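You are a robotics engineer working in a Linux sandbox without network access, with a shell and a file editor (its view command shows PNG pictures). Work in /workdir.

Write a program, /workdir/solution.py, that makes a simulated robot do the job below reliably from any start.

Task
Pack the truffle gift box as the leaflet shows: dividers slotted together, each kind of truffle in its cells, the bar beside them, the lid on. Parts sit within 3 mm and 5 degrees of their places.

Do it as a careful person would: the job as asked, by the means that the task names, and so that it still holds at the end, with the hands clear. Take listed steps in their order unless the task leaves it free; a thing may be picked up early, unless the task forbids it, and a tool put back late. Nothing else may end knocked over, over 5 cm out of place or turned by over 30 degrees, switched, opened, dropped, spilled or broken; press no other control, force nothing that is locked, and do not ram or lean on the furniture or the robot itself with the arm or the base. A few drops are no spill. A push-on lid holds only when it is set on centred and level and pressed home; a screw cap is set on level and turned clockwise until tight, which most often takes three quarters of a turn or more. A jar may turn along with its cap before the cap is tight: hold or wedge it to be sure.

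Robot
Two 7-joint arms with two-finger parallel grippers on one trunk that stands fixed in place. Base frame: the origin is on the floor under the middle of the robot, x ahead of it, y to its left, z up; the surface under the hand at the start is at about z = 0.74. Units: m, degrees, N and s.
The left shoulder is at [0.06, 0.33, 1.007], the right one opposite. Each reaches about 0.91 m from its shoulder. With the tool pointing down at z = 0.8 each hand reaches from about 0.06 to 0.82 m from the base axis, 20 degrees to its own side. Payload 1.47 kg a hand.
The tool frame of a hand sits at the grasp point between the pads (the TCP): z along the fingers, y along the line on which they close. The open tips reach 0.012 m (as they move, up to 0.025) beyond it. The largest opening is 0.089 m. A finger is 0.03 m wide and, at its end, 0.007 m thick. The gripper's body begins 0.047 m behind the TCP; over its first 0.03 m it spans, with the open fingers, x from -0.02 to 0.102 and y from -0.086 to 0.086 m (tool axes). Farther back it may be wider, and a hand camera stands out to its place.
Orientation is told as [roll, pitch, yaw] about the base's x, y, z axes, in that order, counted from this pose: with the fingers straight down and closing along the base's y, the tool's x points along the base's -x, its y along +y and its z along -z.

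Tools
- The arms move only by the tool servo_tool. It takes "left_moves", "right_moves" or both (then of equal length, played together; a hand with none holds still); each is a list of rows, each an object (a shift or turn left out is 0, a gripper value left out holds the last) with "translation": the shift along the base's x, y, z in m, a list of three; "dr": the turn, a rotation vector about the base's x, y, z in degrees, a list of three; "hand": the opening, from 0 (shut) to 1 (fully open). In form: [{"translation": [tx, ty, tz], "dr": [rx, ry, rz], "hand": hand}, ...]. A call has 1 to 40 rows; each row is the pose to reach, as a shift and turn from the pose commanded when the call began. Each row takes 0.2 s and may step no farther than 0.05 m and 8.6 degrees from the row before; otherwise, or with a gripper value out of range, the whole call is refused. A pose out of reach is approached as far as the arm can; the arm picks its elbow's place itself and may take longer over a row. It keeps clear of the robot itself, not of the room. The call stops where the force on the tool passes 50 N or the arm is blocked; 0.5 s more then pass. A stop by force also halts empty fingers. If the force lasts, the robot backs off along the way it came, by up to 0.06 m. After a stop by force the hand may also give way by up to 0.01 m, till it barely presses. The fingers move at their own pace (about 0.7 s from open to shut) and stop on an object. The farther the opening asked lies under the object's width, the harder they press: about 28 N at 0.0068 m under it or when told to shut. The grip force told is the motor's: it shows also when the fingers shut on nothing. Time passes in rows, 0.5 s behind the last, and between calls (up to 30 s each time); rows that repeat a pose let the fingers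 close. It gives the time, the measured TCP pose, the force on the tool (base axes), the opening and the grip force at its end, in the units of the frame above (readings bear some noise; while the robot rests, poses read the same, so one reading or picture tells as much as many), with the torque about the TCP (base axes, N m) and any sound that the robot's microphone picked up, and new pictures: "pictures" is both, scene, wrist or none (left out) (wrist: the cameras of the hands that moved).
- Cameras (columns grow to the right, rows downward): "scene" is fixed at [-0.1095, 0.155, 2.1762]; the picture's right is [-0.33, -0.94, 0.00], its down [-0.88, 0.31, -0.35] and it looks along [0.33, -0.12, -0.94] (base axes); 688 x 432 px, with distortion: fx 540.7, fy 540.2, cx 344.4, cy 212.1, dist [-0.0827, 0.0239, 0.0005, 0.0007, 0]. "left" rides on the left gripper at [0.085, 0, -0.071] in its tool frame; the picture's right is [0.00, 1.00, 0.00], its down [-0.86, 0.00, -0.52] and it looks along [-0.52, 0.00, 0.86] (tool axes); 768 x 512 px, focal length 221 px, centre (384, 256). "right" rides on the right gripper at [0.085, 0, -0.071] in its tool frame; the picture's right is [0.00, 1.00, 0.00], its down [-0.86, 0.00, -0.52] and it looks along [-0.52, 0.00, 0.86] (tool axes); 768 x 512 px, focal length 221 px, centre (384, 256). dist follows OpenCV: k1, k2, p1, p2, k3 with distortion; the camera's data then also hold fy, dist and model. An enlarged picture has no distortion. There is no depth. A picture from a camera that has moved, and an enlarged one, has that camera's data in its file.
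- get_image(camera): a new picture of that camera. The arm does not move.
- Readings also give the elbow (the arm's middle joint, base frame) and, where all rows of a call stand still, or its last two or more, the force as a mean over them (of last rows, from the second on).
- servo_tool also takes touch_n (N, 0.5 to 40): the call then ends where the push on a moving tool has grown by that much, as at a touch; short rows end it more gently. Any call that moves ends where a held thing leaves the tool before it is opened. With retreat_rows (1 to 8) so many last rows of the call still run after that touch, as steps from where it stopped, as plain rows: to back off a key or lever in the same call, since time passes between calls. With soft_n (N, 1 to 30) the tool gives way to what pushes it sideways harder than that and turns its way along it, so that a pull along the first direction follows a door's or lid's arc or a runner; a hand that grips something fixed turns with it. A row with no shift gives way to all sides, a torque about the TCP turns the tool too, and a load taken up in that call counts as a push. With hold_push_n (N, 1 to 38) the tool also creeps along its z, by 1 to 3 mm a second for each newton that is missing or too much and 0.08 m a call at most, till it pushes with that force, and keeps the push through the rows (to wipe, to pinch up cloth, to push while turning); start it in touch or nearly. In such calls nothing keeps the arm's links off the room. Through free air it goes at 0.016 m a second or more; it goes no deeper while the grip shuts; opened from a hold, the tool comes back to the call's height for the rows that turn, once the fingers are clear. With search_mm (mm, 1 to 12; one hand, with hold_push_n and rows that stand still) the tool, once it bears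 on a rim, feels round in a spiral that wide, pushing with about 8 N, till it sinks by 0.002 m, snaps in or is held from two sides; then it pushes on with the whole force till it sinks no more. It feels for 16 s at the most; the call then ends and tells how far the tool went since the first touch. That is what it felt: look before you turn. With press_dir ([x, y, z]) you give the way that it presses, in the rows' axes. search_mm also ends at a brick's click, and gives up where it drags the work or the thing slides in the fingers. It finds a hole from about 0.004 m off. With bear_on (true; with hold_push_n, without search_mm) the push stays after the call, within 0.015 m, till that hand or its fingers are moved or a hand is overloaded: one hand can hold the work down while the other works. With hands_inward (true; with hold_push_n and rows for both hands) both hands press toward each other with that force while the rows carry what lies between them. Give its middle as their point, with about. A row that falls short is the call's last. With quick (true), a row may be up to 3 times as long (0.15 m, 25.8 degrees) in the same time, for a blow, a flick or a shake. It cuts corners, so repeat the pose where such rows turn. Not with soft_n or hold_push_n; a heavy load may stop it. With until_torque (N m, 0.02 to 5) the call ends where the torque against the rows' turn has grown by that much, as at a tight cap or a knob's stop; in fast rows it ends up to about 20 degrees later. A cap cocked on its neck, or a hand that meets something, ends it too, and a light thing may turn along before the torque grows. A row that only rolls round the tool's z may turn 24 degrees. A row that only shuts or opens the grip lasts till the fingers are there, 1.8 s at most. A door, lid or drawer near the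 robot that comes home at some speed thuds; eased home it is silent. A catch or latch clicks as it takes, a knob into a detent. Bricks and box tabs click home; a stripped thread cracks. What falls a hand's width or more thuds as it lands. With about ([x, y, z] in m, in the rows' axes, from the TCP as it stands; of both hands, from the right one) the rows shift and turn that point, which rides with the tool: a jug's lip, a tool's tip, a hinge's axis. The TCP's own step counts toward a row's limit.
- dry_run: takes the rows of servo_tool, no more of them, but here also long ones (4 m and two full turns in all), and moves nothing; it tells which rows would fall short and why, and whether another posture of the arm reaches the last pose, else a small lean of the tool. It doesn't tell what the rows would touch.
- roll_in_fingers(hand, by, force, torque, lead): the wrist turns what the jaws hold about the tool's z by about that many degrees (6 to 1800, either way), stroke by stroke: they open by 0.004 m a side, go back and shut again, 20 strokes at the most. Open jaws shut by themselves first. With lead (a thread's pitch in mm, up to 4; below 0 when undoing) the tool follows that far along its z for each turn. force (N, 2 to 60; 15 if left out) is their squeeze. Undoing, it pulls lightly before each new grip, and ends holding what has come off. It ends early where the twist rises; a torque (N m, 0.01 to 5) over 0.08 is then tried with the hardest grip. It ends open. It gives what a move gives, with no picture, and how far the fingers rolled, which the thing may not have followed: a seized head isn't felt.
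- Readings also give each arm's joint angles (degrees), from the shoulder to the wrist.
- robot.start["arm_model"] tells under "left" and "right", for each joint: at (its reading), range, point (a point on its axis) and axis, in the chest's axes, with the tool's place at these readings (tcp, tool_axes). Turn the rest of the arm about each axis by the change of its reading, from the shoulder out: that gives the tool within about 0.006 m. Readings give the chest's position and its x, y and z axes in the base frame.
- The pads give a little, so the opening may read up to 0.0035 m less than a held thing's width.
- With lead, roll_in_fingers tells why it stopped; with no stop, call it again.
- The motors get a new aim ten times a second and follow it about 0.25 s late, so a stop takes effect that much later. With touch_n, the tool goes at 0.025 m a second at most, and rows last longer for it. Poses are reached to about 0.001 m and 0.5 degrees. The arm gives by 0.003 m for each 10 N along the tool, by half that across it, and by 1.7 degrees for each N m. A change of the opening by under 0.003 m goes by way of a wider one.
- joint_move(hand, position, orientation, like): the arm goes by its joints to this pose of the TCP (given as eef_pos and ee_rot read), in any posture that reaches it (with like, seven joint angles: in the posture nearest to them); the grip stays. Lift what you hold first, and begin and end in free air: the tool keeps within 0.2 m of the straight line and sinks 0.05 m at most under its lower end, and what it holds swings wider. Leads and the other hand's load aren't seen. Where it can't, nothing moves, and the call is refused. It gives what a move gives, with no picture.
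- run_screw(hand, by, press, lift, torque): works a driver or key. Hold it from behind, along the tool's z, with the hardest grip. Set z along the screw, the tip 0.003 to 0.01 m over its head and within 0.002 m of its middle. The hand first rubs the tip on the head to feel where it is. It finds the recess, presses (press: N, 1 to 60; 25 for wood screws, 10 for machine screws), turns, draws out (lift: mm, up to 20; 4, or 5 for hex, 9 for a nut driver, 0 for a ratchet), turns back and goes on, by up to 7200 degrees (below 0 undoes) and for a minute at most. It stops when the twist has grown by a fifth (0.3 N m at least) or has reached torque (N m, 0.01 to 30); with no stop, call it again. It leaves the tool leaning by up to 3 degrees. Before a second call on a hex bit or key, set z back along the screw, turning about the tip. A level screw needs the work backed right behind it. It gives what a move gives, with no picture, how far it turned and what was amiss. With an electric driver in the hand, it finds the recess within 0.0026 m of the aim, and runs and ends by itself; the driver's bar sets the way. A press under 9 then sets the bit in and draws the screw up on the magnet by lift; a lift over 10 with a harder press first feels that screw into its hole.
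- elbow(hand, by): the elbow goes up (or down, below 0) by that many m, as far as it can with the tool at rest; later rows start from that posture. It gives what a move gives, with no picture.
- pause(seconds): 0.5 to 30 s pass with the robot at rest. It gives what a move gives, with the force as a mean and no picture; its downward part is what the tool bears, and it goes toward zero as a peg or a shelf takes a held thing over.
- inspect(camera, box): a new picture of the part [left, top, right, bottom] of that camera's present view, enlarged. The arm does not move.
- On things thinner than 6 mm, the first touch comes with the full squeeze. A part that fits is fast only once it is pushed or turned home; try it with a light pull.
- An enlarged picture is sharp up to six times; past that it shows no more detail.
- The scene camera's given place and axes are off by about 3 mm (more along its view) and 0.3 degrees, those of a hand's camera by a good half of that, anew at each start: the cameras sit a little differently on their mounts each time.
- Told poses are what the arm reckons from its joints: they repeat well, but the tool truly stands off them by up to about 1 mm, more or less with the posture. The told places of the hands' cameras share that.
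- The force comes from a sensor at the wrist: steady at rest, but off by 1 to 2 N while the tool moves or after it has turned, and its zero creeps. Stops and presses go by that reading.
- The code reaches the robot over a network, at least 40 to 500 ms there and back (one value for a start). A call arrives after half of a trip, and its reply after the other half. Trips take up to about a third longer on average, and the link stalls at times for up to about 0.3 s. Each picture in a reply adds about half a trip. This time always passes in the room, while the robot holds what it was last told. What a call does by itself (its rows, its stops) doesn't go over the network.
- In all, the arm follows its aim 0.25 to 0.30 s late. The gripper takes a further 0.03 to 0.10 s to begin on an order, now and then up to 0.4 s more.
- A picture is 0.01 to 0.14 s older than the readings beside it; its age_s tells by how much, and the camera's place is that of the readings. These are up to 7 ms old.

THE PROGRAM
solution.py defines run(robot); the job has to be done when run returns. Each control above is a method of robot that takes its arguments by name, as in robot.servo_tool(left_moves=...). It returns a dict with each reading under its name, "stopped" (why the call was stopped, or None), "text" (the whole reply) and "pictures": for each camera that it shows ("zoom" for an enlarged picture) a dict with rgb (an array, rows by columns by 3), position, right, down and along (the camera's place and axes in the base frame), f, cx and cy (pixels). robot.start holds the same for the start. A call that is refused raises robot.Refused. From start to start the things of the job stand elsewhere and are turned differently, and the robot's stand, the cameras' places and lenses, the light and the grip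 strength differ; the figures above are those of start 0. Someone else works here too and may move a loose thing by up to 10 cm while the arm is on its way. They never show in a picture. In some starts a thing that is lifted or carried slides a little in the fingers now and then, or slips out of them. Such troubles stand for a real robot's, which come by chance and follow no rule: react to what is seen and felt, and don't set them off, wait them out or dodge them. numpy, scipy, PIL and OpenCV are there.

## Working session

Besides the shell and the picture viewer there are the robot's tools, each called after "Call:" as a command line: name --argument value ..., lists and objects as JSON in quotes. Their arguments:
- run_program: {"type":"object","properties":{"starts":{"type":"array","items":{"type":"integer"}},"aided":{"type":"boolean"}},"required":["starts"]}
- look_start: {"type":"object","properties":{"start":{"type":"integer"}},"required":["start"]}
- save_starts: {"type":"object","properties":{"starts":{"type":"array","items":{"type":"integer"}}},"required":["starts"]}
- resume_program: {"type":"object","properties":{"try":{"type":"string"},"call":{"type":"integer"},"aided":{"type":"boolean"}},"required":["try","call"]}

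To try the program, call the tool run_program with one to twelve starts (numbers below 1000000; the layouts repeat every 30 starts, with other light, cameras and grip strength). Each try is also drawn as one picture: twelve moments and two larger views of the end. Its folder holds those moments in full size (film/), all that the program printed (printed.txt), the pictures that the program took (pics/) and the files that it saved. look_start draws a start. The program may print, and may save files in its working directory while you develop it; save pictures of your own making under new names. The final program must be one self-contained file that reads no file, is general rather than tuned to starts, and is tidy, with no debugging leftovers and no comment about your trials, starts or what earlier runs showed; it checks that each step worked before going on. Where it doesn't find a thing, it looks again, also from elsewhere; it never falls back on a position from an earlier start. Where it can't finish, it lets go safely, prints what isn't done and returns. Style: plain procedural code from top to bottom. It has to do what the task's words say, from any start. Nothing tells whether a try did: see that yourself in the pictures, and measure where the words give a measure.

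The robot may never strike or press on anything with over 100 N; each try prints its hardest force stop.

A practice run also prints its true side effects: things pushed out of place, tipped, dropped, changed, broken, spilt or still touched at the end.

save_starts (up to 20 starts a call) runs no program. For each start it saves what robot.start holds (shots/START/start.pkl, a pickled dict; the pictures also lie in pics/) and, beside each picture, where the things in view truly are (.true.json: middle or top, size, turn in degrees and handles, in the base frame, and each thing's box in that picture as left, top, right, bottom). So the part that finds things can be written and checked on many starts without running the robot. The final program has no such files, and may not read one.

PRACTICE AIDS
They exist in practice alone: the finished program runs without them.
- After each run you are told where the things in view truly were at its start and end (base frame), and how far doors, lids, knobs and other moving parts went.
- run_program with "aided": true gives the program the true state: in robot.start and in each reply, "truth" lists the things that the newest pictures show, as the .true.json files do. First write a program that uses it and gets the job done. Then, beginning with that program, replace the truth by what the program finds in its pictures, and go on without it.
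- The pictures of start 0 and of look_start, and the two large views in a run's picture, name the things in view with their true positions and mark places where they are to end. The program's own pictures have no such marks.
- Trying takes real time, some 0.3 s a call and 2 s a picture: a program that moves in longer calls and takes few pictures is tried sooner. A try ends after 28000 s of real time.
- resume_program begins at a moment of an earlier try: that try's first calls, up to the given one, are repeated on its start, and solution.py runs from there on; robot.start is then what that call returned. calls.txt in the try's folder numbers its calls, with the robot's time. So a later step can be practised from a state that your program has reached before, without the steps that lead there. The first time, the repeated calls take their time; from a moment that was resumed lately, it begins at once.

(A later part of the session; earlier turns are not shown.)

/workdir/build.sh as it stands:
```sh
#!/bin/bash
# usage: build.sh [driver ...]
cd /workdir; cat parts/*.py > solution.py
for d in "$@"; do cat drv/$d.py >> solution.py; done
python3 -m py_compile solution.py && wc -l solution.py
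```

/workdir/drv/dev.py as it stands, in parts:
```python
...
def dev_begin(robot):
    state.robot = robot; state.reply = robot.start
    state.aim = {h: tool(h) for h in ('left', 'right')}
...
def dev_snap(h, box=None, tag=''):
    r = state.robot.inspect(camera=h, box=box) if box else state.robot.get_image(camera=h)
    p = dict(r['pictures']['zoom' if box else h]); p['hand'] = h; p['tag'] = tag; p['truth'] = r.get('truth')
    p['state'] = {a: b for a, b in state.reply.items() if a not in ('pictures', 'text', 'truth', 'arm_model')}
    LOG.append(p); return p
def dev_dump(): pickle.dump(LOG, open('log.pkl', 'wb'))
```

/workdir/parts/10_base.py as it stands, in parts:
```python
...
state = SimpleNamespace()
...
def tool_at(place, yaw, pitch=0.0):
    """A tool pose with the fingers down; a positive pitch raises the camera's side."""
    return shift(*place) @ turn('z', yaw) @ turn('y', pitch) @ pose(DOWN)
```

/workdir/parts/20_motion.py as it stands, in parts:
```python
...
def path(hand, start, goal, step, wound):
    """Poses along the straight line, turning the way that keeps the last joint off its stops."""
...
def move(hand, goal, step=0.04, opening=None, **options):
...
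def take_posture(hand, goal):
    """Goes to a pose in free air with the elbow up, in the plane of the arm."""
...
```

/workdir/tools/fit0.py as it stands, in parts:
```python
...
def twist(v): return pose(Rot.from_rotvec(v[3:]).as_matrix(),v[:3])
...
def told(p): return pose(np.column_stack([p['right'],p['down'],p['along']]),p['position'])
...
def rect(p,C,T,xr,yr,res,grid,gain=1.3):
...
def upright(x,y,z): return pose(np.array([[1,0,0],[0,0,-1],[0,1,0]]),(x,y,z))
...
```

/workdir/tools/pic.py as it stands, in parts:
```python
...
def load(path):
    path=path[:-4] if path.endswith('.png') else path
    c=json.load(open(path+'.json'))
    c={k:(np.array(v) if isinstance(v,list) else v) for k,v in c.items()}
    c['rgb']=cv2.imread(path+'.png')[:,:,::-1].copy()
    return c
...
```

Call:
run_program --starts '[0]'

```text
start 0: the program ran to its end; ended at 99 s after 60 calls; force stops 0; side effects: none; picture: runs/008_start0/film.png
truly, at the start (base frame, m): gift box middle [0.428, 0.042, 0.753], turned -92.0 degrees; short card divider middle [0.529, 0.298, 0.755], turned -71.0 degrees; short card divider middle [0.56, 0.308, 0.755], turned -71.0 degrees; short card divider middle [0.591, 0.319, 0.755], turned -71.0 degrees; short card divider middle [0.623, 0.329, 0.755], turned -71.0 degrees; long card divider middle [0.654, 0.339, 0.755], turned -71.0 degrees; long card divider middle [0.685, 0.349, 0.755], turned -71.0 degrees; cocoa truffle middle [0.303, -0.117, 0.756], turned 0.0 degrees; cocoa truffle middle [0.407, -0.174, 0.762], turned 47.0 degrees; cocoa truffle middle [0.475, -0.153, 0.762], turned 3.0 degrees; coconut truffle middle [0.276, -0.238, 0.756], turned -112.0 degrees; coconut truffle middle [0.397, -0.263, 0.762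], turned 150.0 degrees; coconut truffle middle [0.47, -0.237, 0.762], turned 22.0 degrees; pistachio truffle middle [0.295, -0.357, 0.76], turned 22.0 degrees; pistachio truffle middle [0.405, -0.317, 0.762], turned -90.0 degrees; pistachio truffle middle [0.469, -0.317, 0.762], turned -90.0 degrees
truly, at the end (base frame, m): gift box middle [0.428, 0.042, 0.753], turned -92.0 degrees; short card divider middle [0.529, 0.298, 0.755], turned -71.0 degrees; short card divider middle [0.56, 0.308, 0.755], turned -71.0 degrees; short card divider middle [0.591, 0.319, 0.755], turned -71.0 degrees; short card divider middle [0.623, 0.329, 0.755], turned -71.0 degrees; long card divider middle [0.654, 0.339, 0.755], turned -71.0 degrees; long card divider middle [0.685, 0.349, 0.755], turned -71.0 degrees; cocoa truffle middle [0.303, -0.117, 0.756], turned 0.0 degrees; cocoa truffle middle [0.407, -0.174, 0.762], turned 47.0 degrees; cocoa truffle middle [0.475, -0.153, 0.762], turned 3.0 degrees; coconut truffle middle [0.276, -0.238, 0.756], turned -112.0 degrees; coconut truffle middle [0.397, -0.263, 0.762], turned 150.0 degrees; coconut truffle middle [0.47, -0.237, 0.762], turned 22.0 degrees; pistachio truffle middle [0.295, -0.357, 0.76], turned 22.0 degrees; pistachio truffle middle [0.405, -0.317, 0.762], turned -90.0 degrees; pistachio truffle middle [0.469, -0.317, 0.762], turned -90.0 degrees
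ed by as much as was asked; the commanded pose now lies on the row's line, as far along as the tool got
 rest [0.2946, 0.0391, 0.7647] [0.0, -0.1, -0.1] F [-0.4, 0.0, 0.4] w 0.03 0.4 j [38, 7, 12, 149, -4, 24, -126] 
   aim err [-0.3  0.4  0. ]
touch [0.2948, 0.0404, 0.7636] [0.0, 0.0, -0.1] F [0.1, 0.6, 0.5] w 0.04 0.6 j [38, 7, 12, 149, -4, 24, -126] stopped in row 7 (left hand): the force on the tool changed by as much as was asked; the commanded pose now lies on the row's line, as far along as the tool got
   aim err [ 0.  -0.3 -0.1]
touch [0.2957, 0.0399, 0.7625] [0.0, -0.1, -0.1] F [0.1, -0.1, 0.5] w 0.0501 0.1 j [38, 7, 12, 149, -4, 24, -126] stopped in row 7 (left hand): the force on the tool changed by as much as was asked; the commanded pose now lies on the row's line, as far along as the tool got
   aim err [-0.4  0.4 -0.1]
touch [0.2942, 0.0403, 0.7606] [0.0, 0.0, -0.1] F [-0.3, -0.1, 0.3] w 0.0599 0.3 j [38, 8, 13, 149, -4, 23, -126] stopped in row 8 (left hand): the force on the tool changed by as much as was asked; the commanded pose now lies on the row's line, as far along as the tool got
   aim err [ 0.1  0.1 -0.3]
touch [0.2959, 0.0402, 0.757] [0.1, 0.4, -0.1] F [-0.1, -0.1, 0.3] w 0.0748 0.3 j [37, 8, 13, 149, -4, 23, -126] stopped in row 10 (left hand): the force on the tool changed by as much as was asked; the commanded pose now lies on the row's line, as far along as the tool got
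   aim err [-0.5 -1.  -0.3]
touch [0.2943, 0.0393, 0.7517] [0.0, 0.0, 0.4] F [0.1, 0.0, 0.7] w 0.0888 0.1 j [38, 9, 12, 149, -6, 22, -124] stopped in row 15 (left hand): the force on the tool changed by as much as was asked; the commanded pose now lies on the row's line, as far along as the tool got
   aim err [ 0.2  0.5 -0.4]
time: 96.9
left_eef_pos: [0.2945, 0.0398, 0.7613]
left_ee_rot: [-0.1, -0.1, 0.5]
left_wrist_force: [0.1, -0.1, -0.1]
left_ft_torque: [0.03, 0.01, -0.01]
left_width: 0.0888
left_grip_force: 0.2
left_joint angles: [37.3, 7.4, 13.1, 149.2, -4.2, 23.5, -125.4]
left_elbow: [0.123, 0.2672, 1.291]
right_eef_pos: [0.4203, -0.2507, 1.0006]
right_ee_rot: [0.2, 0.1, 89.8]
right_wrist_force: [-0.7, -1.1, 1.2]
right_ft_torque: [0.13, -0.18, -0.02]
right_width: 0.0888
right_grip_force: 0.1
right_joint angles: [11.2, -20.5, 1.1, 131.8, 0.4, 68.9, 102.2]
right_elbow: [0.0071, -0.3391, 1.3]
left joints allow a turn about the tool's z of: [50.0, -310.0]
chest position: [0.0, 0.0002, 1.0069]
chest axes: [[1.0, 0.0, 0.0], [0.0, 1.0, 0.0], [0.0, 0.0, 1.0]]
```

```bash
cd /workdir && head -22 runs/008_start0/printed.txt | cut -c1-260 && cat > tools/grip_geo.py <<'E'
import sys,pickle; sys.path.insert(0,'tools')
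from fit0 import *
_,_,_,H=pickle.load(open('view/ba.pkl','rb'))
L=pickle.load(open('runs/008_start0/log.pkl','rb'))
ims=[]
for i in (0,1,3,5):
    p=L[i]; C=told(p)@twist(H[0]); t=p['state']['left_eef_pos']
    ims.append(rect(p,C,upright(*t),(-.11,.11),(-.035,.13),.0003,.01,1.8))
cv2.imwrite('view/a.png',np.vstack([np.hstack(ims[:2]),np.hstack(ims[2:])]))
cv2.imwrite('view/b.png',np.hstack([L[4]['rgb'],L[6]['rgb']])[:,:,::-1])
E
python3 tools/grip_geo.py
```

```text
post [0.4202, 0.2002, 1.0504] [0.1, 0.0, -90.1] F [-0.5, 0.1, -0.7] w 0.0888 0.1 j [14, -19, 5, 122, 2, 76, 108] 
post [0.4199, -0.1996, 1.0498] [-0.3, -0.1, 90.0] F [-0.9, -1.7, 1.4] w 0.0888 0.2 j [15, -19, 4, 122, 1, 76, 109] 
every row is in reach
left hand would fall short: row 2 (row 2: the arm is stretched; short by 0.172 m and 0.0 degrees; no clear posture reaches the last pose from here)
l [0.4193, 0.1196, 0.8694] [0.0, 0.1, -90.2] F [-0.5, 0.0, -0.8] w 0.0888 0.1 j [17, -2, 13, 137, 1, 45, 120] 
r [0.42, -0.1204, 0.9502] [0.6, -62.0, 89.6] F [-3.0, -2.1, 0.5] w 0.0888 0.1 j [24, -8, -20, 144, 70, 66, 49] 
l [0.2949, 0.0394, 0.8695] [0.0, -0.1, 0.1] F [-0.3, 0.3, 0.2] w 0.0 21.4 j [40, -10, 11, 145, 3, 45, -131] 
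touch [0.295, 0.0397, 0.764] [0.0, 0.0, 0.2] F [-0.2, 0.0, 0.3] w 0.0 21.3 j [39, 7, 12, 149, -3, 24, -126] stopped in row 11 (left hand): the force on the tool changed by as much as was asked; the commanded pose now lies on the row's line, as far along as the
 rest [0.295, 0.0396, 0.764] [-0.1, -0.1, 0.2] F [-0.3, 0.0, 0.1] w 0.0 21.2 j [39, 7, 12, 149, -4, 24, -126] 
   aim err [ 0.   0.2 -0.4]
touch [0.2948, 0.0399, 0.7648] [0.0, 0.0, 0.2] F [0.0, 0.3, 0.0] w 0.0101 0.1 j [39, 7, 12, 149, -3, 24, -126] stopped in row 9 (left hand): the force on the tool changed by as much as was asked; the commanded pose now lies on the row's line, as far along as t
   aim err [-0.3 -0.2 -0.5]
touch [0.2953, 0.0406, 0.7648] [0.0, -0.1, -0.1] F [0.1, -0.1, 0.2] w 0.0199 0.1 j [38, 7, 12, 149, -3, 24, -127] stopped in row 7 (left hand): the force on the tool changed by as much as was asked; the commanded pose now lies on the row's line, as far along a
   aim err [-0.4 -0.2  0. ]
touch [0.2946, 0.0391, 0.7647] [0.0, 0.0, -0.1] F [-0.3, 0.1, 0.6] w 0.03 0.2 j [38, 7, 12, 149, -4, 24, -126] stopped in row 7 (left hand): the force on the tool changed by as much as was asked; the commanded pose now lies on the row's line, as far along as t
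 rest [0.2946, 0.0391, 0.7647] [0.0, -0.1, -0.1] F [-0.4, 0.0, 0.4] w 0.03 0.4 j [38, 7, 12, 149, -4, 24, -126] 
   aim err [-0.3  0.4  0. ]
touch [0.2948, 0.0404, 0.7636] [0.0, 0.0, -0.1] F [0.1, 0.6, 0.5] w 0.04 0.6 j [38, 7, 12, 149, -4, 24, -126] stopped in row 7 (left hand): the force on the tool changed by as much as was asked; the commanded pose now lies on the row's line, as far along as th
   aim err [ 0.  -0.3 -0.1]
touch [0.2957, 0.0399, 0.7625] [0.0, -0.1, -0.1] F [0.1, -0.1, 0.5] w 0.0501 0.1 j [38, 7, 12, 149, -4, 24, -126] stopped in row 7 (left hand): the force on the tool changed by as much as was asked; the commanded pose now lies on the row's line, as far along a
   aim err [-0.4  0.4 -0.1]
touch [0.2942, 0.0403, 0.7606] [0.0, 0.0, -0.1] F [-0.3, -0.1, 0.3] w 0.0599 0.3 j [38, 8, 13, 149, -4, 23, -126] stopped in row 8 (left hand): the force on the tool changed by as much as was asked; the commanded pose now lies on the row's line, as far along a
```

View /workdir/view/a.png

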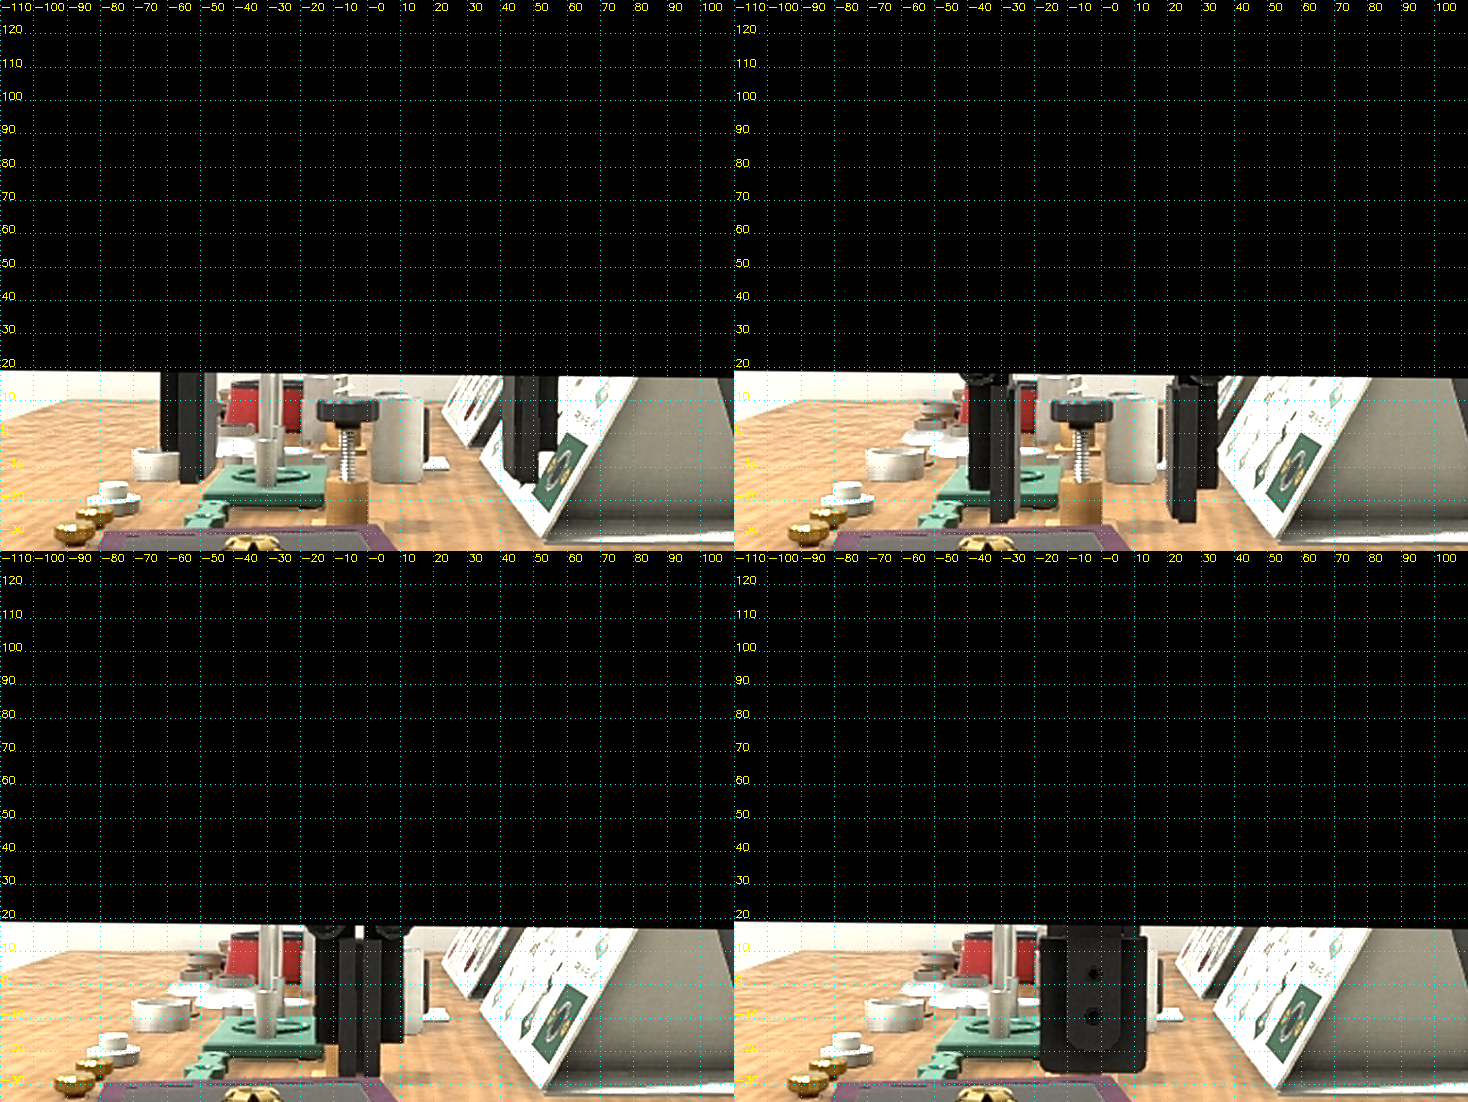

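View /workdir/view/b.png

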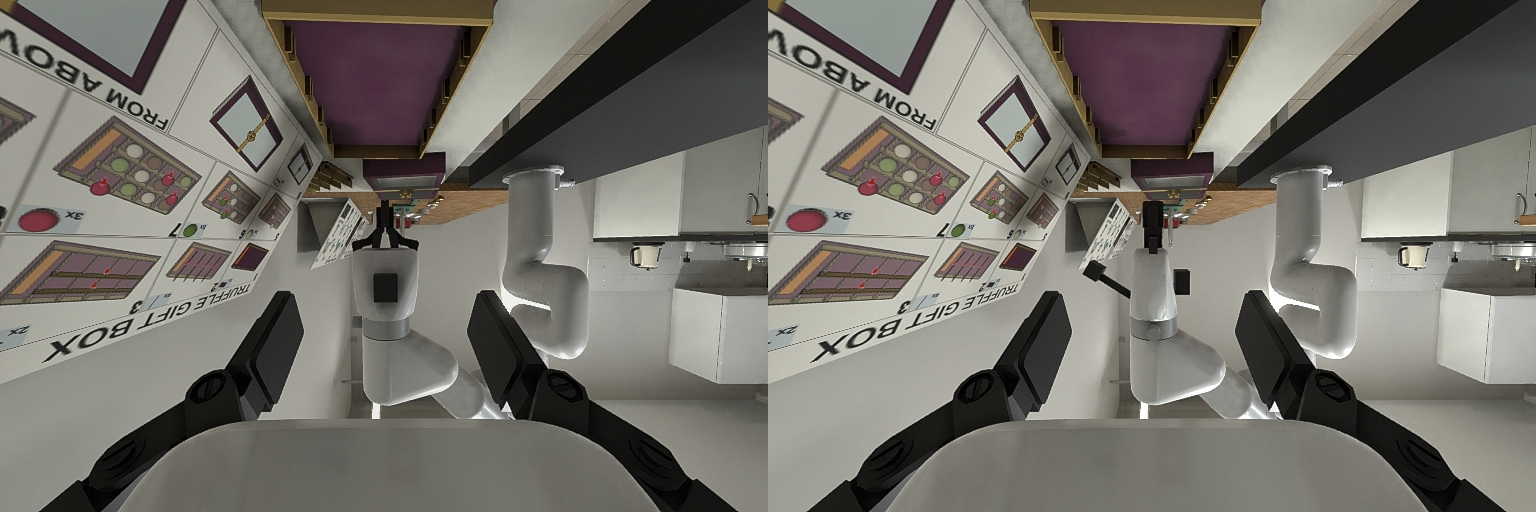

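```bash
cd /workdir && cat > tools/grip_geo.py <<'E'
import sys,pickle; sys.path.insert(0,'tools')
from fit0 import *
_,_,_,H=pickle.load(open('view/ba.pkl','rb'))
L=pickle.load(open('runs/008_start0/log.pkl','rb'))
ims=[]
for i in (4,6):
    p=L[i]; C=told(p)@twist(H[0]); t=np.array(p['state']['left_eef_pos'])+[-.003,0,-.002]
    ims.append(rect(p,C,upright(*t),(-.15,.13),(-.035,.3),.0004,.02,1.5))
cv2.imwrite('view/a.png',np.hstack(ims))
E
python3 tools/grip_geo.py
```

```text
(no output)
```

View /workdir/view/a.png

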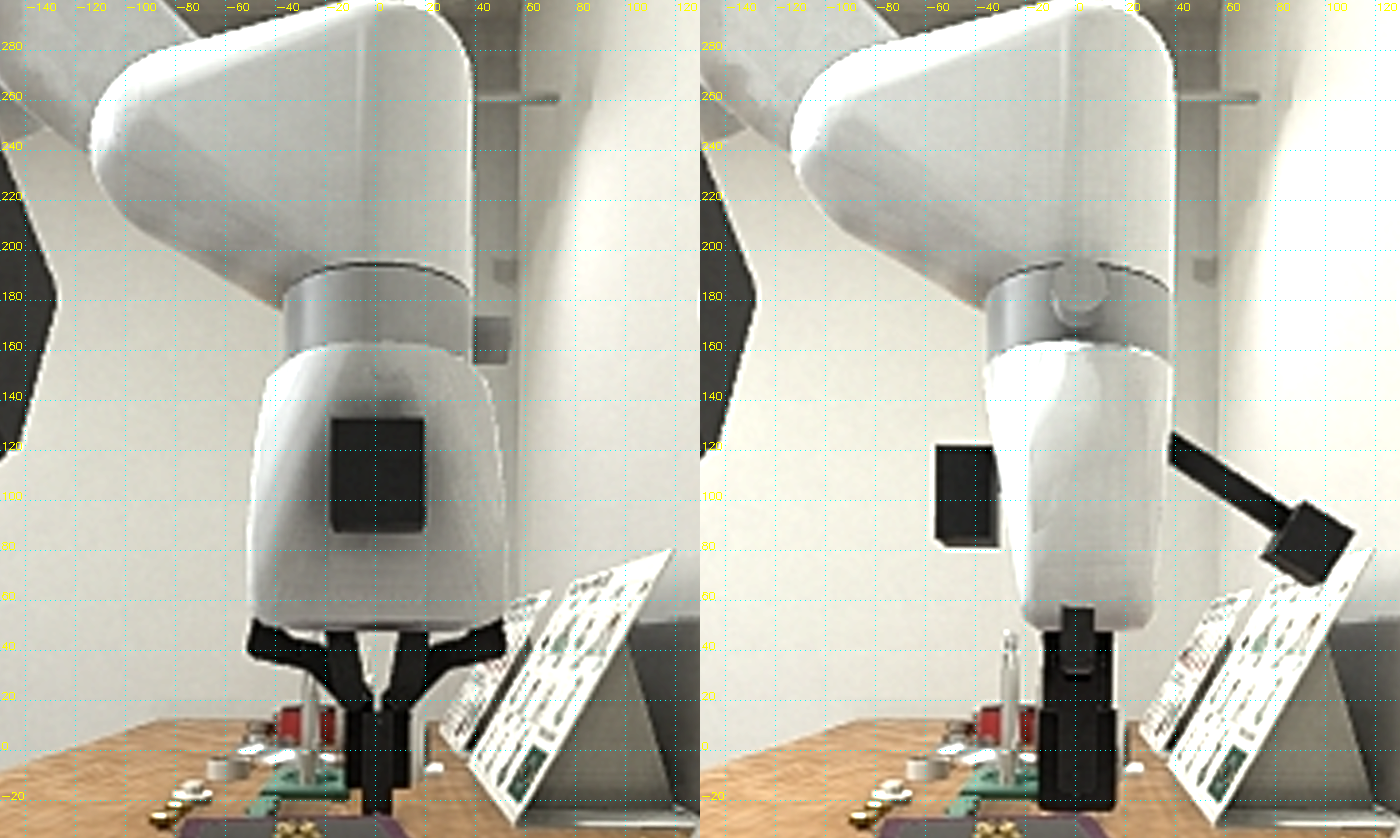

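```bash
cd /workdir && cat > drv/e2.py <<'E'
def run(robot):
    dev_begin(robot)
    Z=[192,20,576,276]
    for h in ('left','right'):
        a=state.aim[h].copy(); a[2,3]=1.15; move(h,a)
    take_posture('left', tool_at((0.55,0.42,1.15),270))
    take_posture('right', tool_at((0.44,-0.25,1.15),340))
    dev_snap('left',Z,'L1'); dev_snap('right',Z,'R1')
    ok=move('right', tool_at((0.58,-0.25,1.15),335)); dev_snap('right',Z,'R2')
    ok&=move('right', tool_at((0.44,0.02,1.15),0)); dev_snap('right',Z,'R3')
    ok&=move('right', tool_at((0.40,-0.3,1.15),330))
    ok&=move('left', tool_at((0.50,0.22,1.15),270)); dev_snap('left',Z,'L2')
    print(ok)
    dev_dump()
E
./build.sh dev e2
```

```text
212 solution.py
```

Call:
run_program --starts '[0,1,2,3,4,5,6,7,8,9]' --aided true

```text
start 0: the program ran to its end; ended at 22 s after 13 calls; force stops 0; side effects: none; picture: runs/009_start0/film.png
truly, at the start (base frame, m): gift box middle [0.428, 0.042, 0.753], turned -92.0 degrees; short card divider middle [0.529, 0.298, 0.755], turned -71.0 degrees; short card divider middle [0.56, 0.308, 0.755], turned -71.0 degrees; short card divider middle [0.591, 0.319, 0.755], turned -71.0 degrees; short card divider middle [0.623, 0.329, 0.755], turned -71.0 degrees; long card divider middle [0.654, 0.339, 0.755], turned -71.0 degrees; long card divider middle [0.685, 0.349, 0.755], turned -71.0 degrees; cocoa truffle middle [0.303, -0.117, 0.756], turned 0.0 degrees; cocoa truffle middle [0.407, -0.174, 0.762], turned 47.0 degrees; cocoa truffle middle [0.475, -0.153, 0.762], turned 3.0 degrees; coconut truffle middle [0.276, -0.238, 0.756], turned -112.0 degrees; coconut truffle middle [0.397, -0.263, 0.762], turned 150.0 degrees; coconut truffle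 middle [0.47, -0.237, 0.762], turned 22.0 degrees; pistachio truffle middle [0.295, -0.357, 0.76], turned 22.0 degrees; pistachio truffle middle [0.405, -0.317, 0.762], turned -90.0 degrees; pistachio truffle middle [0.469, -0.317, 0.762], turned -90.0 degrees
truly, at the end (base frame, m): gift box middle [0.428, 0.042, 0.753], turned -92.0 degrees; short card divider middle [0.529, 0.298, 0.755], turned -71.0 degrees; short card divider middle [0.56, 0.308, 0.755], turned -71.0 degrees; short card divider middle [0.591, 0.319, 0.755], turned -71.0 degrees; short card divider middle [0.623, 0.329, 0.755], turned -71.0 degrees; long card divider middle [0.654, 0.339, 0.755], turned -71.0 degrees; long card divider middle [0.685, 0.349, 0.755], turned -71.0 degrees; cocoa truffle middle [0.303, -0.117, 0.756], turned 0.0 degrees; cocoa truffle middle [0.407, -0.174, 0.762], turned 47.0 degrees; cocoa truffle middle [0.475, -0.153, 0.762], turned 3.0 degrees; coconut truffle middle [0.276, -0.238, 0.756], turned -112.0 degrees; coconut truffle middle [0.397, -0.263, 0.762], turned 150.0 degrees; coconut truffle middle [0.47, -0.237, 0.762], turned 22.0 degrees; pistachio truffle middle [0.295, -0.357, 0.76], turned 22.0 degrees; pistachio truffle middle [0.405, -0.317, 0.762], turned -90.0 degrees; pistachio truffle middle [0.469, -0.317, 0.762], turned -90.0 degrees
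True

start 1: the program ran to its end; ended at 19 s after 13 calls; force stops 0; side effects: none; picture: runs/009_start1/film.png
truly, at the start (base frame, m): gift box middle [0.511, 0.088, 0.753], turned -104.0 degrees; short card divider middle [0.621, 0.432, 0.755], turned -98.0 degrees; short card divider middle [0.653, 0.427, 0.755], turned -98.0 degrees; short card divider middle [0.686, 0.422, 0.755], turned -98.0 degrees; short card divider middle [0.719, 0.418, 0.755], turned -98.0 degrees; long card divider middle [0.751, 0.412, 0.755], turned -98.0 degrees; long card divider middle [0.784, 0.408, 0.755], turned -98.0 degrees; cocoa truffle middle [0.439, -0.106, 0.762], turned 143.0 degrees; cocoa truffle middle [0.505, -0.108, 0.762], turned 171.0 degrees; cocoa truffle middle [0.597, -0.111, 0.762], turned -72.0 degrees; coconut truffle middle [0.457, -0.212, 0.762], turned 78.0 degrees; coconut truffle middle [0.51, -0.2, 0.762], turned -89.0 degrees; coconut truffle middle [0.604, -0.217, 0.762], turned -8.0 degrees; pistachio truffle middle [0.437, -0.296, 0.762], turned 30.0 degrees; pistachio truffle middle [0.498, -0.267, 0.762], turned -148.0 degrees; pistachio truffle middle [0.61, -0.277, 0.762], turned -38.0 degrees
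truly, at the end (base frame, m): gift box middle [0.511, 0.088, 0.753], turned -104.0 degrees; short card divider middle [0.621, 0.432, 0.755], turned -98.0 degrees; short card divider middle [0.653, 0.427, 0.755], turned -98.0 degrees; short card divider middle [0.686, 0.422, 0.755], turned -98.0 degrees; short card divider middle [0.719, 0.418, 0.755], turned -98.0 degrees; long card divider middle [0.751, 0.412, 0.755], turned -98.0 degrees; long card divider middle [0.784, 0.408, 0.755], turned -98.0 degrees; cocoa truffle middle [0.439, -0.106, 0.762], turned 143.0 degrees; cocoa truffle middle [0.505, -0.108, 0.762], turned 171.0 degrees; cocoa truffle middle [0.597, -0.111, 0.762], turned -72.0 degrees; coconut truffle middle [0.457, -0.212, 0.762], turned 78.0 degrees; coconut truffle middle [0.51, -0.2, 0.762], turned -89.0 degrees; coconut truffle middle [0.604, -0.217, 0.762], turned -8.0 degrees; pistachio truffle middle [0.437, -0.296, 0.762], turned 30.0 degrees; pistachio truffle middle [0.498, -0.267, 0.762], turned -148.0 degrees; pistachio truffle middle [0.61, -0.277, 0.762], turned -38.0 degrees
True

start 2: the program ran to its end; ended at 24 s after 13 calls; force stops 0; side effects: none; picture: runs/009_start2/film.png
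truly, at the start (base frame, m): gift box middle [0.489, 0.024, 0.753], turned -84.0 degrees; short card divider middle [0.606, 0.364, 0.755], turned -86.0 degrees; short card divider middle [0.639, 0.366, 0.755], turned -86.0 degrees; short card divider middle [0.672, 0.369, 0.755], turned -86.0 degrees; short card divider middle [0.705, 0.371, 0.755], turned -86.0 degrees; long card divider middle [0.738, 0.373, 0.755], turned -86.0 degrees; long card divider middle [0.771, 0.375, 0.755], turned -86.0 degrees; cocoa truffle middle [0.376, -0.222, 0.756], turned 86.0 degrees; cocoa truffle middle [0.505, -0.189, 0.762], turned -90.0 degrees; cocoa truffle middle [0.561, -0.129, 0.756], turned -23.0 degrees; coconut truffle middle [0.441, -0.253, 0.762], turned -90.0 degrees; coconut truffle middle [0.505, -0.253, 0.762], turned -90.0 degrees; coconut truffle middle [0.569, -0.253, 0.762], turned -90.0 degrees; pistachio truffle middle [0.41, -0.329, 0.762], turned -27.0 degrees; pistachio truffle middle [0.505, -0.317, 0.762], turned -90.0 degrees; pistachio truffle middle [0.661, -0.283, 0.756], turned -59.0 degrees
truly, at the end (base frame, m): gift box middle [0.489, 0.024, 0.753], turned -84.0 degrees; short card divider middle [0.606, 0.364, 0.755], turned -86.0 degrees; short card divider middle [0.639, 0.366, 0.755], turned -86.0 degrees; short card divider middle [0.672, 0.369, 0.755], turned -86.0 degrees; short card divider middle [0.705, 0.371, 0.755], turned -86.0 degrees; long card divider middle [0.738, 0.373, 0.755], turned -86.0 degrees; long card divider middle [0.771, 0.375, 0.755], turned -86.0 degrees; cocoa truffle middle [0.376, -0.222, 0.756], turned 86.0 degrees; cocoa truffle middle [0.505, -0.189, 0.762], turned -90.0 degrees; cocoa truffle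 middle [0.561, -0.129, 0.756], turned -23.0 degrees; coconut truffle middle [0.441, -0.253, 0.762], turned -90.0 degrees; coconut truffle middle [0.505, -0.253, 0.762], turned -90.0 degrees; coconut truffle middle [0.569, -0.253, 0.762], turned -90.0 degrees; pistachio truffle middle [0.41, -0.329, 0.762], turned -27.0 degrees; pistachio truffle middle [0.505, -0.317, 0.762], turned -90.0 degrees; pistachio truffle middle [0.661, -0.283, 0.756], turned -59.0 degrees
True

start 3: the program ran to its end; ended at 20 s after 13 calls; force stops 0; side effects: none; picture: runs/009_start3/film.png
truly, at the start (base frame, m): gift box middle [0.401, 0.095, 0.753], turned 3.0 degrees; short card divider middle [0.502, 0.406, 0.755], turned -89.0 degrees; short card divider middle [0.535, 0.406, 0.755], turned -89.0 degrees; short card divider middle [0.568, 0.407, 0.755], turned -89.0 degrees; short card divider middle [0.601, 0.408, 0.755], turned -89.0 degrees; long card divider middle [0.634, 0.408, 0.755], turned -89.0 degrees; long card divider middle [0.667, 0.409, 0.755], turned -89.0 degrees; cocoa truffle middle [0.34, -0.029, 0.756], turned -166.0 degrees; cocoa truffle middle [0.412, -0.104, 0.762], turned -175.0 degrees; cocoa truffle middle [0.469, -0.139, 0.762], turned -90.0 degrees; coconut truffle middle [0.348, -0.159, 0.762], turned -176.0 degrees; coconut truffle middle [0.405, -0.203, 0.762], turned -90.0 degrees; coconut truffle middle [0.469, -0.203, 0.762], turned -90.0 degrees; pistachio truffle middle [0.283, -0.312, 0.756], turned -50.0 degrees; pistachio truffle middle [0.364, -0.259, 0.762], turned 47.0 degrees; pistachio truffle middle [0.485, -0.272, 0.762], turned 100.0 degrees
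truly, at the end (base frame, m): gift box middle [0.401, 0.095, 0.753], turned 3.0 degrees; short card divider middle [0.502, 0.406, 0.755], turned -89.0 degrees; short card divider middle [0.535, 0.406, 0.755], turned -89.0 degrees; short card divider middle [0.568, 0.407, 0.755], turned -89.0 degrees; short card divider middle [0.601, 0.408, 0.755], turned -89.0 degrees; long card divider middle [0.634, 0.408, 0.755], turned -89.0 degrees; long card divider middle [0.667, 0.409, 0.755], turned -89.0 degrees; cocoa truffle middle [0.34, -0.029, 0.756], turned -166.0 degrees; cocoa truffle middle [0.412, -0.104, 0.762], turned -175.0 degrees; cocoa truffle middle [0.469, -0.139, 0.762], turned -90.0 degrees; coconut truffle middle [0.348, -0.159, 0.762], turned -176.0 degrees; coconut truffle middle [0.405, -0.203, 0.762], turned -90.0 degrees; coconut truffle middle [0.469, -0.203, 0.762], turned -90.0 degrees; pistachio truffle middle [0.283, -0.312, 0.756], turned -50.0 degrees; pistachio truffle middle [0.364, -0.259, 0.762], turned 47.0 degrees; pistachio truffle middle [0.485, -0.272, 0.762], turned 100.0 degrees
True

start 4: the program ran to its end; ended at 26 s after 13 calls; force stops 0; side effects: none; picture: runs/009_start4/film.png
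truly, at the start (base frame, m): gift box middle [0.431, 0.003, 0.753], turned -86.0 degrees; short card divider middle [0.544, 0.358, 0.755], turned -81.0 degrees; short card divider middle [0.577, 0.363, 0.755], turned -81.0 degrees; short card divider middle [0.61, 0.368, 0.755], turned -81.0 degrees; short card divider middle [0.642, 0.373, 0.755], turned -81.0 degrees; long card divider middle [0.675, 0.377, 0.755], turned -81.0 degrees; long card divider middle [0.708, 0.382, 0.755], turned -81.0 degrees; cocoa truffle middle [0.336, -0.194, 0.762], turned -125.0 degrees; cocoa truffle middle [0.434, -0.168, 0.762], turned 90.0 degrees; cocoa truffle middle [0.484, -0.183, 0.762], turned -92.0 degrees; coconut truffle middle [0.282, -0.278, 0.756], turned 129.0 degrees; coconut truffle middle [0.418, -0.245, 0.762], turned -92.0 degrees; coconut truffle middle [0.48, -0.235, 0.762], turned 36.0 degrees; pistachio truffle middle [0.295, -0.341, 0.756], turned -80.0 degrees; pistachio truffle middle [0.416, -0.309, 0.762], turned -92.0 degrees; pistachio truffle middle [0.484, -0.351, 0.762], turned -136.0 degrees
truly, at the end (base frame, m): gift box middle [0.431, 0.003, 0.753], turned -86.0 degrees; short card divider middle [0.544, 0.358, 0.755], turned -81.0 degrees; short card divider middle [0.577, 0.363, 0.755], turned -81.0 degrees; short card divider middle [0.61, 0.368, 0.755], turned -81.0 degrees; short card divider middle [0.642, 0.373, 0.755], turned -81.0 degrees; long card divider middle [0.675, 0.377, 0.755], turned -81.0 degrees; long card divider middle [0.708, 0.382, 0.755], turned -81.0 degrees; cocoa truffle middle [0.336, -0.194, 0.762], turned -125.0 degrees; cocoa truffle middle [0.434, -0.168, 0.762], turned 90.0 degrees; cocoa truffle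 middle [0.484, -0.183, 0.762], turned -92.0 degrees; coconut truffle middle [0.282, -0.278, 0.756], turned 129.0 degrees; coconut truffle middle [0.418, -0.245, 0.762], turned -92.0 degrees; coconut truffle middle [0.48, -0.235, 0.762], turned 36.0 degrees; pistachio truffle middle [0.295, -0.341, 0.756], turned -80.0 degrees; pistachio truffle middle [0.416, -0.309, 0.762], turned -92.0 degrees; pistachio truffle middle [0.484, -0.351, 0.762], turned -136.0 degrees
True

start 5: the program ran to its end; ended at 22 s after 13 calls; force stops 0; side effects: none; picture: runs/009_start5/film.png
truly, at the start (base frame, m): gift box middle [0.391, 0.03, 0.753], turned 77.0 degrees; short card divider middle [0.522, 0.312, 0.755], turned -77.0 degrees; short card divider middle [0.554, 0.319, 0.755], turned -77.0 degrees; short card divider middle [0.587, 0.327, 0.755], turned -77.0 degrees; short card divider middle [0.619, 0.334, 0.755], turned -77.0 degrees; long card divider middle [0.651, 0.34, 0.755], turned -77.0 degrees; long card divider middle [0.683, 0.348, 0.755], turned -77.0 degrees; cocoa truffle middle [0.321, -0.155, 0.756], turned 6.0 degrees; cocoa truffle middle [0.398, -0.207, 0.762], turned -87.0 degrees; cocoa truffle middle [0.462, -0.204, 0.762], turned -87.0 degrees; coconut truffle middle [0.284, -0.229, 0.756], turned 106.0 degrees; coconut truffle middle [0.402, -0.271, 0.762], turned -87.0 degrees; coconut truffle middle [0.496, -0.274, 0.762], turned 53.0 degrees; pistachio truffle middle [0.342, -0.339, 0.762], turned -87.0 degrees; pistachio truffle middle [0.442, -0.33, 0.762], turned -18.0 degrees; pistachio truffle middle [0.575, -0.237, 0.756], turned 19.0 degrees
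truly, at the end (base frame, m): gift box middle [0.391, 0.03, 0.753], turned 77.0 degrees; short card divider middle [0.522, 0.312, 0.755], turned -77.0 degrees; short card divider middle [0.554, 0.319, 0.755], turned -77.0 degrees; short card divider middle [0.587, 0.327, 0.755], turned -77.0 degrees; short card divider middle [0.619, 0.334, 0.755], turned -77.0 degrees; long card divider middle [0.651, 0.34, 0.755], turned -77.0 degrees; long card divider middle [0.683, 0.348, 0.755], turned -77.0 degrees; cocoa truffle middle [0.321, -0.155, 0.756], turned 6.0 degrees; cocoa truffle middle [0.398, -0.207, 0.762], turned -87.0 degrees; cocoa truffle middle [0.462, -0.204, 0.762], turned -87.0 degrees; coconut truffle middle [0.284, -0.229, 0.756], turned 106.0 degrees; coconut truffle middle [0.402, -0.271, 0.762], turned -87.0 degrees; coconut truffle middle [0.496, -0.274, 0.762], turned 53.0 degrees; pistachio truffle middle [0.342, -0.339, 0.762], turned -87.0 degrees; pistachio truffle middle [0.442, -0.33, 0.762], turned -18.0 degrees; pistachio truffle middle [0.575, -0.237, 0.756], turned 19.0 degrees
True

start 6: the program ran to its end; ended at 21 s after 13 calls; force stops 0; side effects: none; picture: runs/009_start6/film.png
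truly, at the start (base frame, m): gift box middle [0.484, -0.005, 0.753], turned -91.0 degrees; short card divider middle [0.563, 0.398, 0.755], turned -97.0 degrees; short card divider middle [0.595, 0.394, 0.755], turned -97.0 degrees; short card divider middle [0.628, 0.39, 0.755], turned -97.0 degrees; short card divider middle [0.661, 0.386, 0.755], turned -97.0 degrees; long card divider middle [0.694, 0.381, 0.755], turned -97.0 degrees; long card divider middle [0.726, 0.377, 0.755], turned -97.0 degrees; cocoa truffle middle [0.391, -0.189, 0.762], turned -90.0 degrees; cocoa truffle middle [0.469, -0.167, 0.762], turned 168.0 degrees; cocoa truffle middle [0.519, -0.189, 0.762], turned -90.0 degrees; coconut truffle middle [0.34, -0.232, 0.756], turned -75.0 degrees; coconut truffle middle [0.444, -0.229, 0.762], turned -156.0 degrees; coconut truffle middle [0.567, -0.262, 0.759], turned 128.0 degrees; pistachio truffle middle [0.326, -0.364, 0.756], turned 73.0 degrees; pistachio truffle middle [0.444, -0.298, 0.762], turned -46.0 degrees; pistachio truffle middle [0.581, -0.327, 0.756], turned -133.0 degrees
truly, at the end (base frame, m): gift box middle [0.484, -0.005, 0.753], turned -91.0 degrees; short card divider middle [0.563, 0.398, 0.755], turned -97.0 degrees; short card divider middle [0.595, 0.394, 0.755], turned -97.0 degrees; short card divider middle [0.628, 0.39, 0.755], turned -97.0 degrees; short card divider middle [0.661, 0.386, 0.755], turned -97.0 degrees; long card divider middle [0.694, 0.381, 0.755], turned -97.0 degrees; long card divider middle [0.726, 0.377, 0.755], turned -97.0 degrees; cocoa truffle middle [0.391, -0.189, 0.762], turned -90.0 degrees; cocoa truffle middle [0.469, -0.167, 0.762], turned 168.0 degrees; cocoa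 truffle middle [0.519, -0.189, 0.762], turned -90.0 degrees; coconut truffle middle [0.34, -0.232, 0.756], turned -75.0 degrees; coconut truffle middle [0.444, -0.229, 0.762], turned -156.0 degrees; coconut truffle middle [0.567, -0.262, 0.759], turned 128.0 degrees; pistachio truffle middle [0.326, -0.364, 0.756], turned 73.0 degrees; pistachio truffle middle [0.444, -0.298, 0.762], turned -46.0 degrees; pistachio truffle middle [0.581, -0.327, 0.756], turned -133.0 degrees
True

start 7: the program ran to its end; ended at 20 s after 13 calls; force stops 0; side effects: none; picture: runs/009_start7/film.png
truly, at the start (base frame, m): gift box middle [0.525, 0.092, 0.753], turned -95.0 degrees; short card divider middle [0.68, 0.399, 0.755], turned -94.0 degrees; short card divider middle [0.713, 0.397, 0.755], turned -94.0 degrees; short card divider middle [0.746, 0.395, 0.755], turned -94.0 degrees; short card divider middle [0.779, 0.393, 0.755], turned -94.0 degrees; long card divider middle [0.812, 0.39, 0.755], turned -94.0 degrees; long card divider middle [0.845, 0.388, 0.755], turned -94.0 degrees; cocoa truffle middle [0.424, -0.165, 0.756], turned -83.0 degrees; cocoa truffle middle [0.538, -0.125, 0.762], turned 89.0 degrees; cocoa truffle middle [0.619, -0.139, 0.762], turned -90.0 degrees; coconut truffle middle [0.506, -0.19, 0.762], turned 103.0 degrees; coconut truffle middle [0.555, -0.203, 0.762], turned -90.0 degrees; coconut truffle middle [0.653, -0.2, 0.762], turned 139.0 degrees; pistachio truffle middle [0.464, -0.275, 0.762], turned -130.0 degrees; pistachio truffle middle [0.551, -0.276, 0.762], turned -160.0 degrees; pistachio truffle middle [0.711, -0.301, 0.756], turned 97.0 degrees
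truly, at the end (base frame, m): gift box middle [0.525, 0.092, 0.753], turned -95.0 degrees; short card divider middle [0.68, 0.399, 0.755], turned -94.0 degrees; short card divider middle [0.713, 0.397, 0.755], turned -94.0 degrees; short card divider middle [0.746, 0.395, 0.755], turned -94.0 degrees; short card divider middle [0.779, 0.393, 0.755], turned -94.0 degrees; long card divider middle [0.812, 0.39, 0.755], turned -94.0 degrees; long card divider middle [0.845, 0.388, 0.755], turned -94.0 degrees; cocoa truffle middle [0.424, -0.165, 0.756], turned -83.0 degrees; cocoa truffle middle [0.538, -0.125, 0.762], turned 89.0 degrees; cocoa truffle middle [0.619, -0.139, 0.762], turned -90.0 degrees; coconut truffle middle [0.506, -0.19, 0.762], turned 103.0 degrees; coconut truffle middle [0.555, -0.203, 0.762], turned -90.0 degrees; coconut truffle middle [0.653, -0.2, 0.762], turned 139.0 degrees; pistachio truffle middle [0.464, -0.275, 0.762], turned -130.0 degrees; pistachio truffle middle [0.551, -0.276, 0.762], turned -160.0 degrees; pistachio truffle middle [0.711, -0.301, 0.756], turned 97.0 degrees
True

start 8: the program ran to its end; ended at 21 s after 13 calls; force stops 0; side effects: none; picture: runs/009_start8/film.png
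truly, at the start (base frame, m): gift box middle [0.46, 0.193, 0.753], turned -81.0 degrees; short card divider middle [0.587, 0.564, 0.755], turned -101.0 degrees; short card divider middle [0.619, 0.557, 0.755], turned -101.0 degrees; short card divider middle [0.652, 0.551, 0.755], turned -101.0 degrees; short card divider middle [0.684, 0.544, 0.755], turned -101.0 degrees; long card divider middle [0.716, 0.537, 0.755], turned -101.0 degrees; long card divider middle [0.749, 0.531, 0.755], turned -101.0 degrees; cocoa truffle middle [0.363, 0.004, 0.762], turned -122.0 degrees; cocoa truffle middle [0.431, -0.03, 0.762], turned -88.0 degrees; cocoa truffle middle [0.521, -0.006, 0.762], turned -102.0 degrees; coconut truffle middle [0.344, -0.073, 0.762], turned -169.0 degrees; coconut truffle middle [0.434, -0.094, 0.762], turned -88.0 degrees; coconut truffle middle [0.557, -0.09, 0.756], turned 92.0 degrees; pistachio truffle middle [0.343, -0.132, 0.762], turned -10.0 degrees; pistachio truffle middle [0.389, -0.154, 0.762], turned 1.0 degrees; pistachio truffle middle [0.5, -0.155, 0.762], turned -88.0 degrees
truly, at the end (base frame, m): gift box middle [0.46, 0.193, 0.753], turned -81.0 degrees; short card divider middle [0.587, 0.564, 0.755], turned -101.0 degrees; short card divider middle [0.619, 0.557, 0.755], turned -101.0 degrees; short card divider middle [0.652, 0.551, 0.755], turned -101.0 degrees; short card divider middle [0.684, 0.544, 0.755], turned -101.0 degrees; long card divider middle [0.716, 0.537, 0.755], turned -101.0 degrees; long card divider middle [0.749, 0.531, 0.755], turned -101.0 degrees; cocoa truffle middle [0.363, 0.004, 0.762], turned -122.0 degrees; cocoa truffle middle [0.431, -0.03, 0.762], turned -88.0 degrees; cocoa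 truffle middle [0.521, -0.006, 0.762], turned -102.0 degrees; coconut truffle middle [0.344, -0.073, 0.762], turned -169.0 degrees; coconut truffle middle [0.434, -0.094, 0.762], turned -88.0 degrees; coconut truffle middle [0.557, -0.09, 0.756], turned 92.0 degrees; pistachio truffle middle [0.343, -0.132, 0.762], turned -10.0 degrees; pistachio truffle middle [0.389, -0.154, 0.762], turned 1.0 degrees; pistachio truffle middle [0.5, -0.155, 0.762], turned -88.0 degrees
True

start 9: the program ran to its end; ended at 20 s after 13 calls; force stops 0; side effects: none; picture: runs/009_start9/film.png
truly, at the start (base frame, m): gift box middle [0.517, 0.026, 0.753], turned -95.0 degrees; short card divider middle [0.598, 0.389, 0.755], turned -95.0 degrees; short card divider middle [0.631, 0.386, 0.755], turned -95.0 degrees; short card divider middle [0.664, 0.383, 0.755], turned -95.0 degrees; short card divider middle [0.697, 0.381, 0.755], turned -95.0 degrees; long card divider middle [0.729, 0.377, 0.755], turned -95.0 degrees; long card divider middle [0.762, 0.374, 0.755], turned -95.0 degrees; cocoa truffle middle [0.407, -0.142, 0.759], turned 32.0 degrees; cocoa truffle middle [0.544, -0.173, 0.762], turned -121.0 degrees; cocoa truffle middle [0.61, -0.171, 0.762], turned 53.0 degrees; coconut truffle middle [0.452, -0.242, 0.762], turned -93.0 degrees; coconut truffle middle [0.51, -0.256, 0.762], turned -176.0 degrees; coconut truffle middle [0.595, -0.248, 0.762], turned 70.0 degrees; pistachio truffle middle [0.431, -0.304, 0.762], turned -20.0 degrees; pistachio truffle middle [0.512, -0.309, 0.762], turned -93.0 degrees; pistachio truffle middle [0.576, -0.313, 0.762], turned -93.0 degrees
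truly, at the end (base frame, m): gift box middle [0.517, 0.026, 0.753], turned -95.0 degrees; short card divider middle [0.598, 0.389, 0.755], turned -95.0 degrees; short card divider middle [0.631, 0.386, 0.755], turned -95.0 degrees; short card divider middle [0.664, 0.383, 0.755], turned -95.0 degrees; short card divider middle [0.697, 0.381, 0.755], turned -95.0 degrees; long card divider middle [0.729, 0.377, 0.755], turned -95.0 degrees; long card divider middle [0.762, 0.374, 0.755], turned -95.0 degrees; cocoa truffle middle [0.407, -0.142, 0.759], turned 32.0 degrees; cocoa truffle middle [0.544, -0.173, 0.762], turned -121.0 degrees; cocoa truffle middle [0.61, -0.171, 0.762], turned 53.0 degrees; coconut truffle middle [0.452, -0.242, 0.762], turned -93.0 degrees; coconut truffle middle [0.51, -0.256, 0.762], turned -176.0 degrees; coconut truffle middle [0.595, -0.248, 0.762], turned 70.0 degrees; pistachio truffle middle [0.431, -0.304, 0.762], turned -20.0 degrees; pistachio truffle middle [0.512, -0.309, 0.762], turned -93.0 degrees; pistachio truffle middle [0.576, -0.313, 0.762], turned -93.0 degrees
True
```

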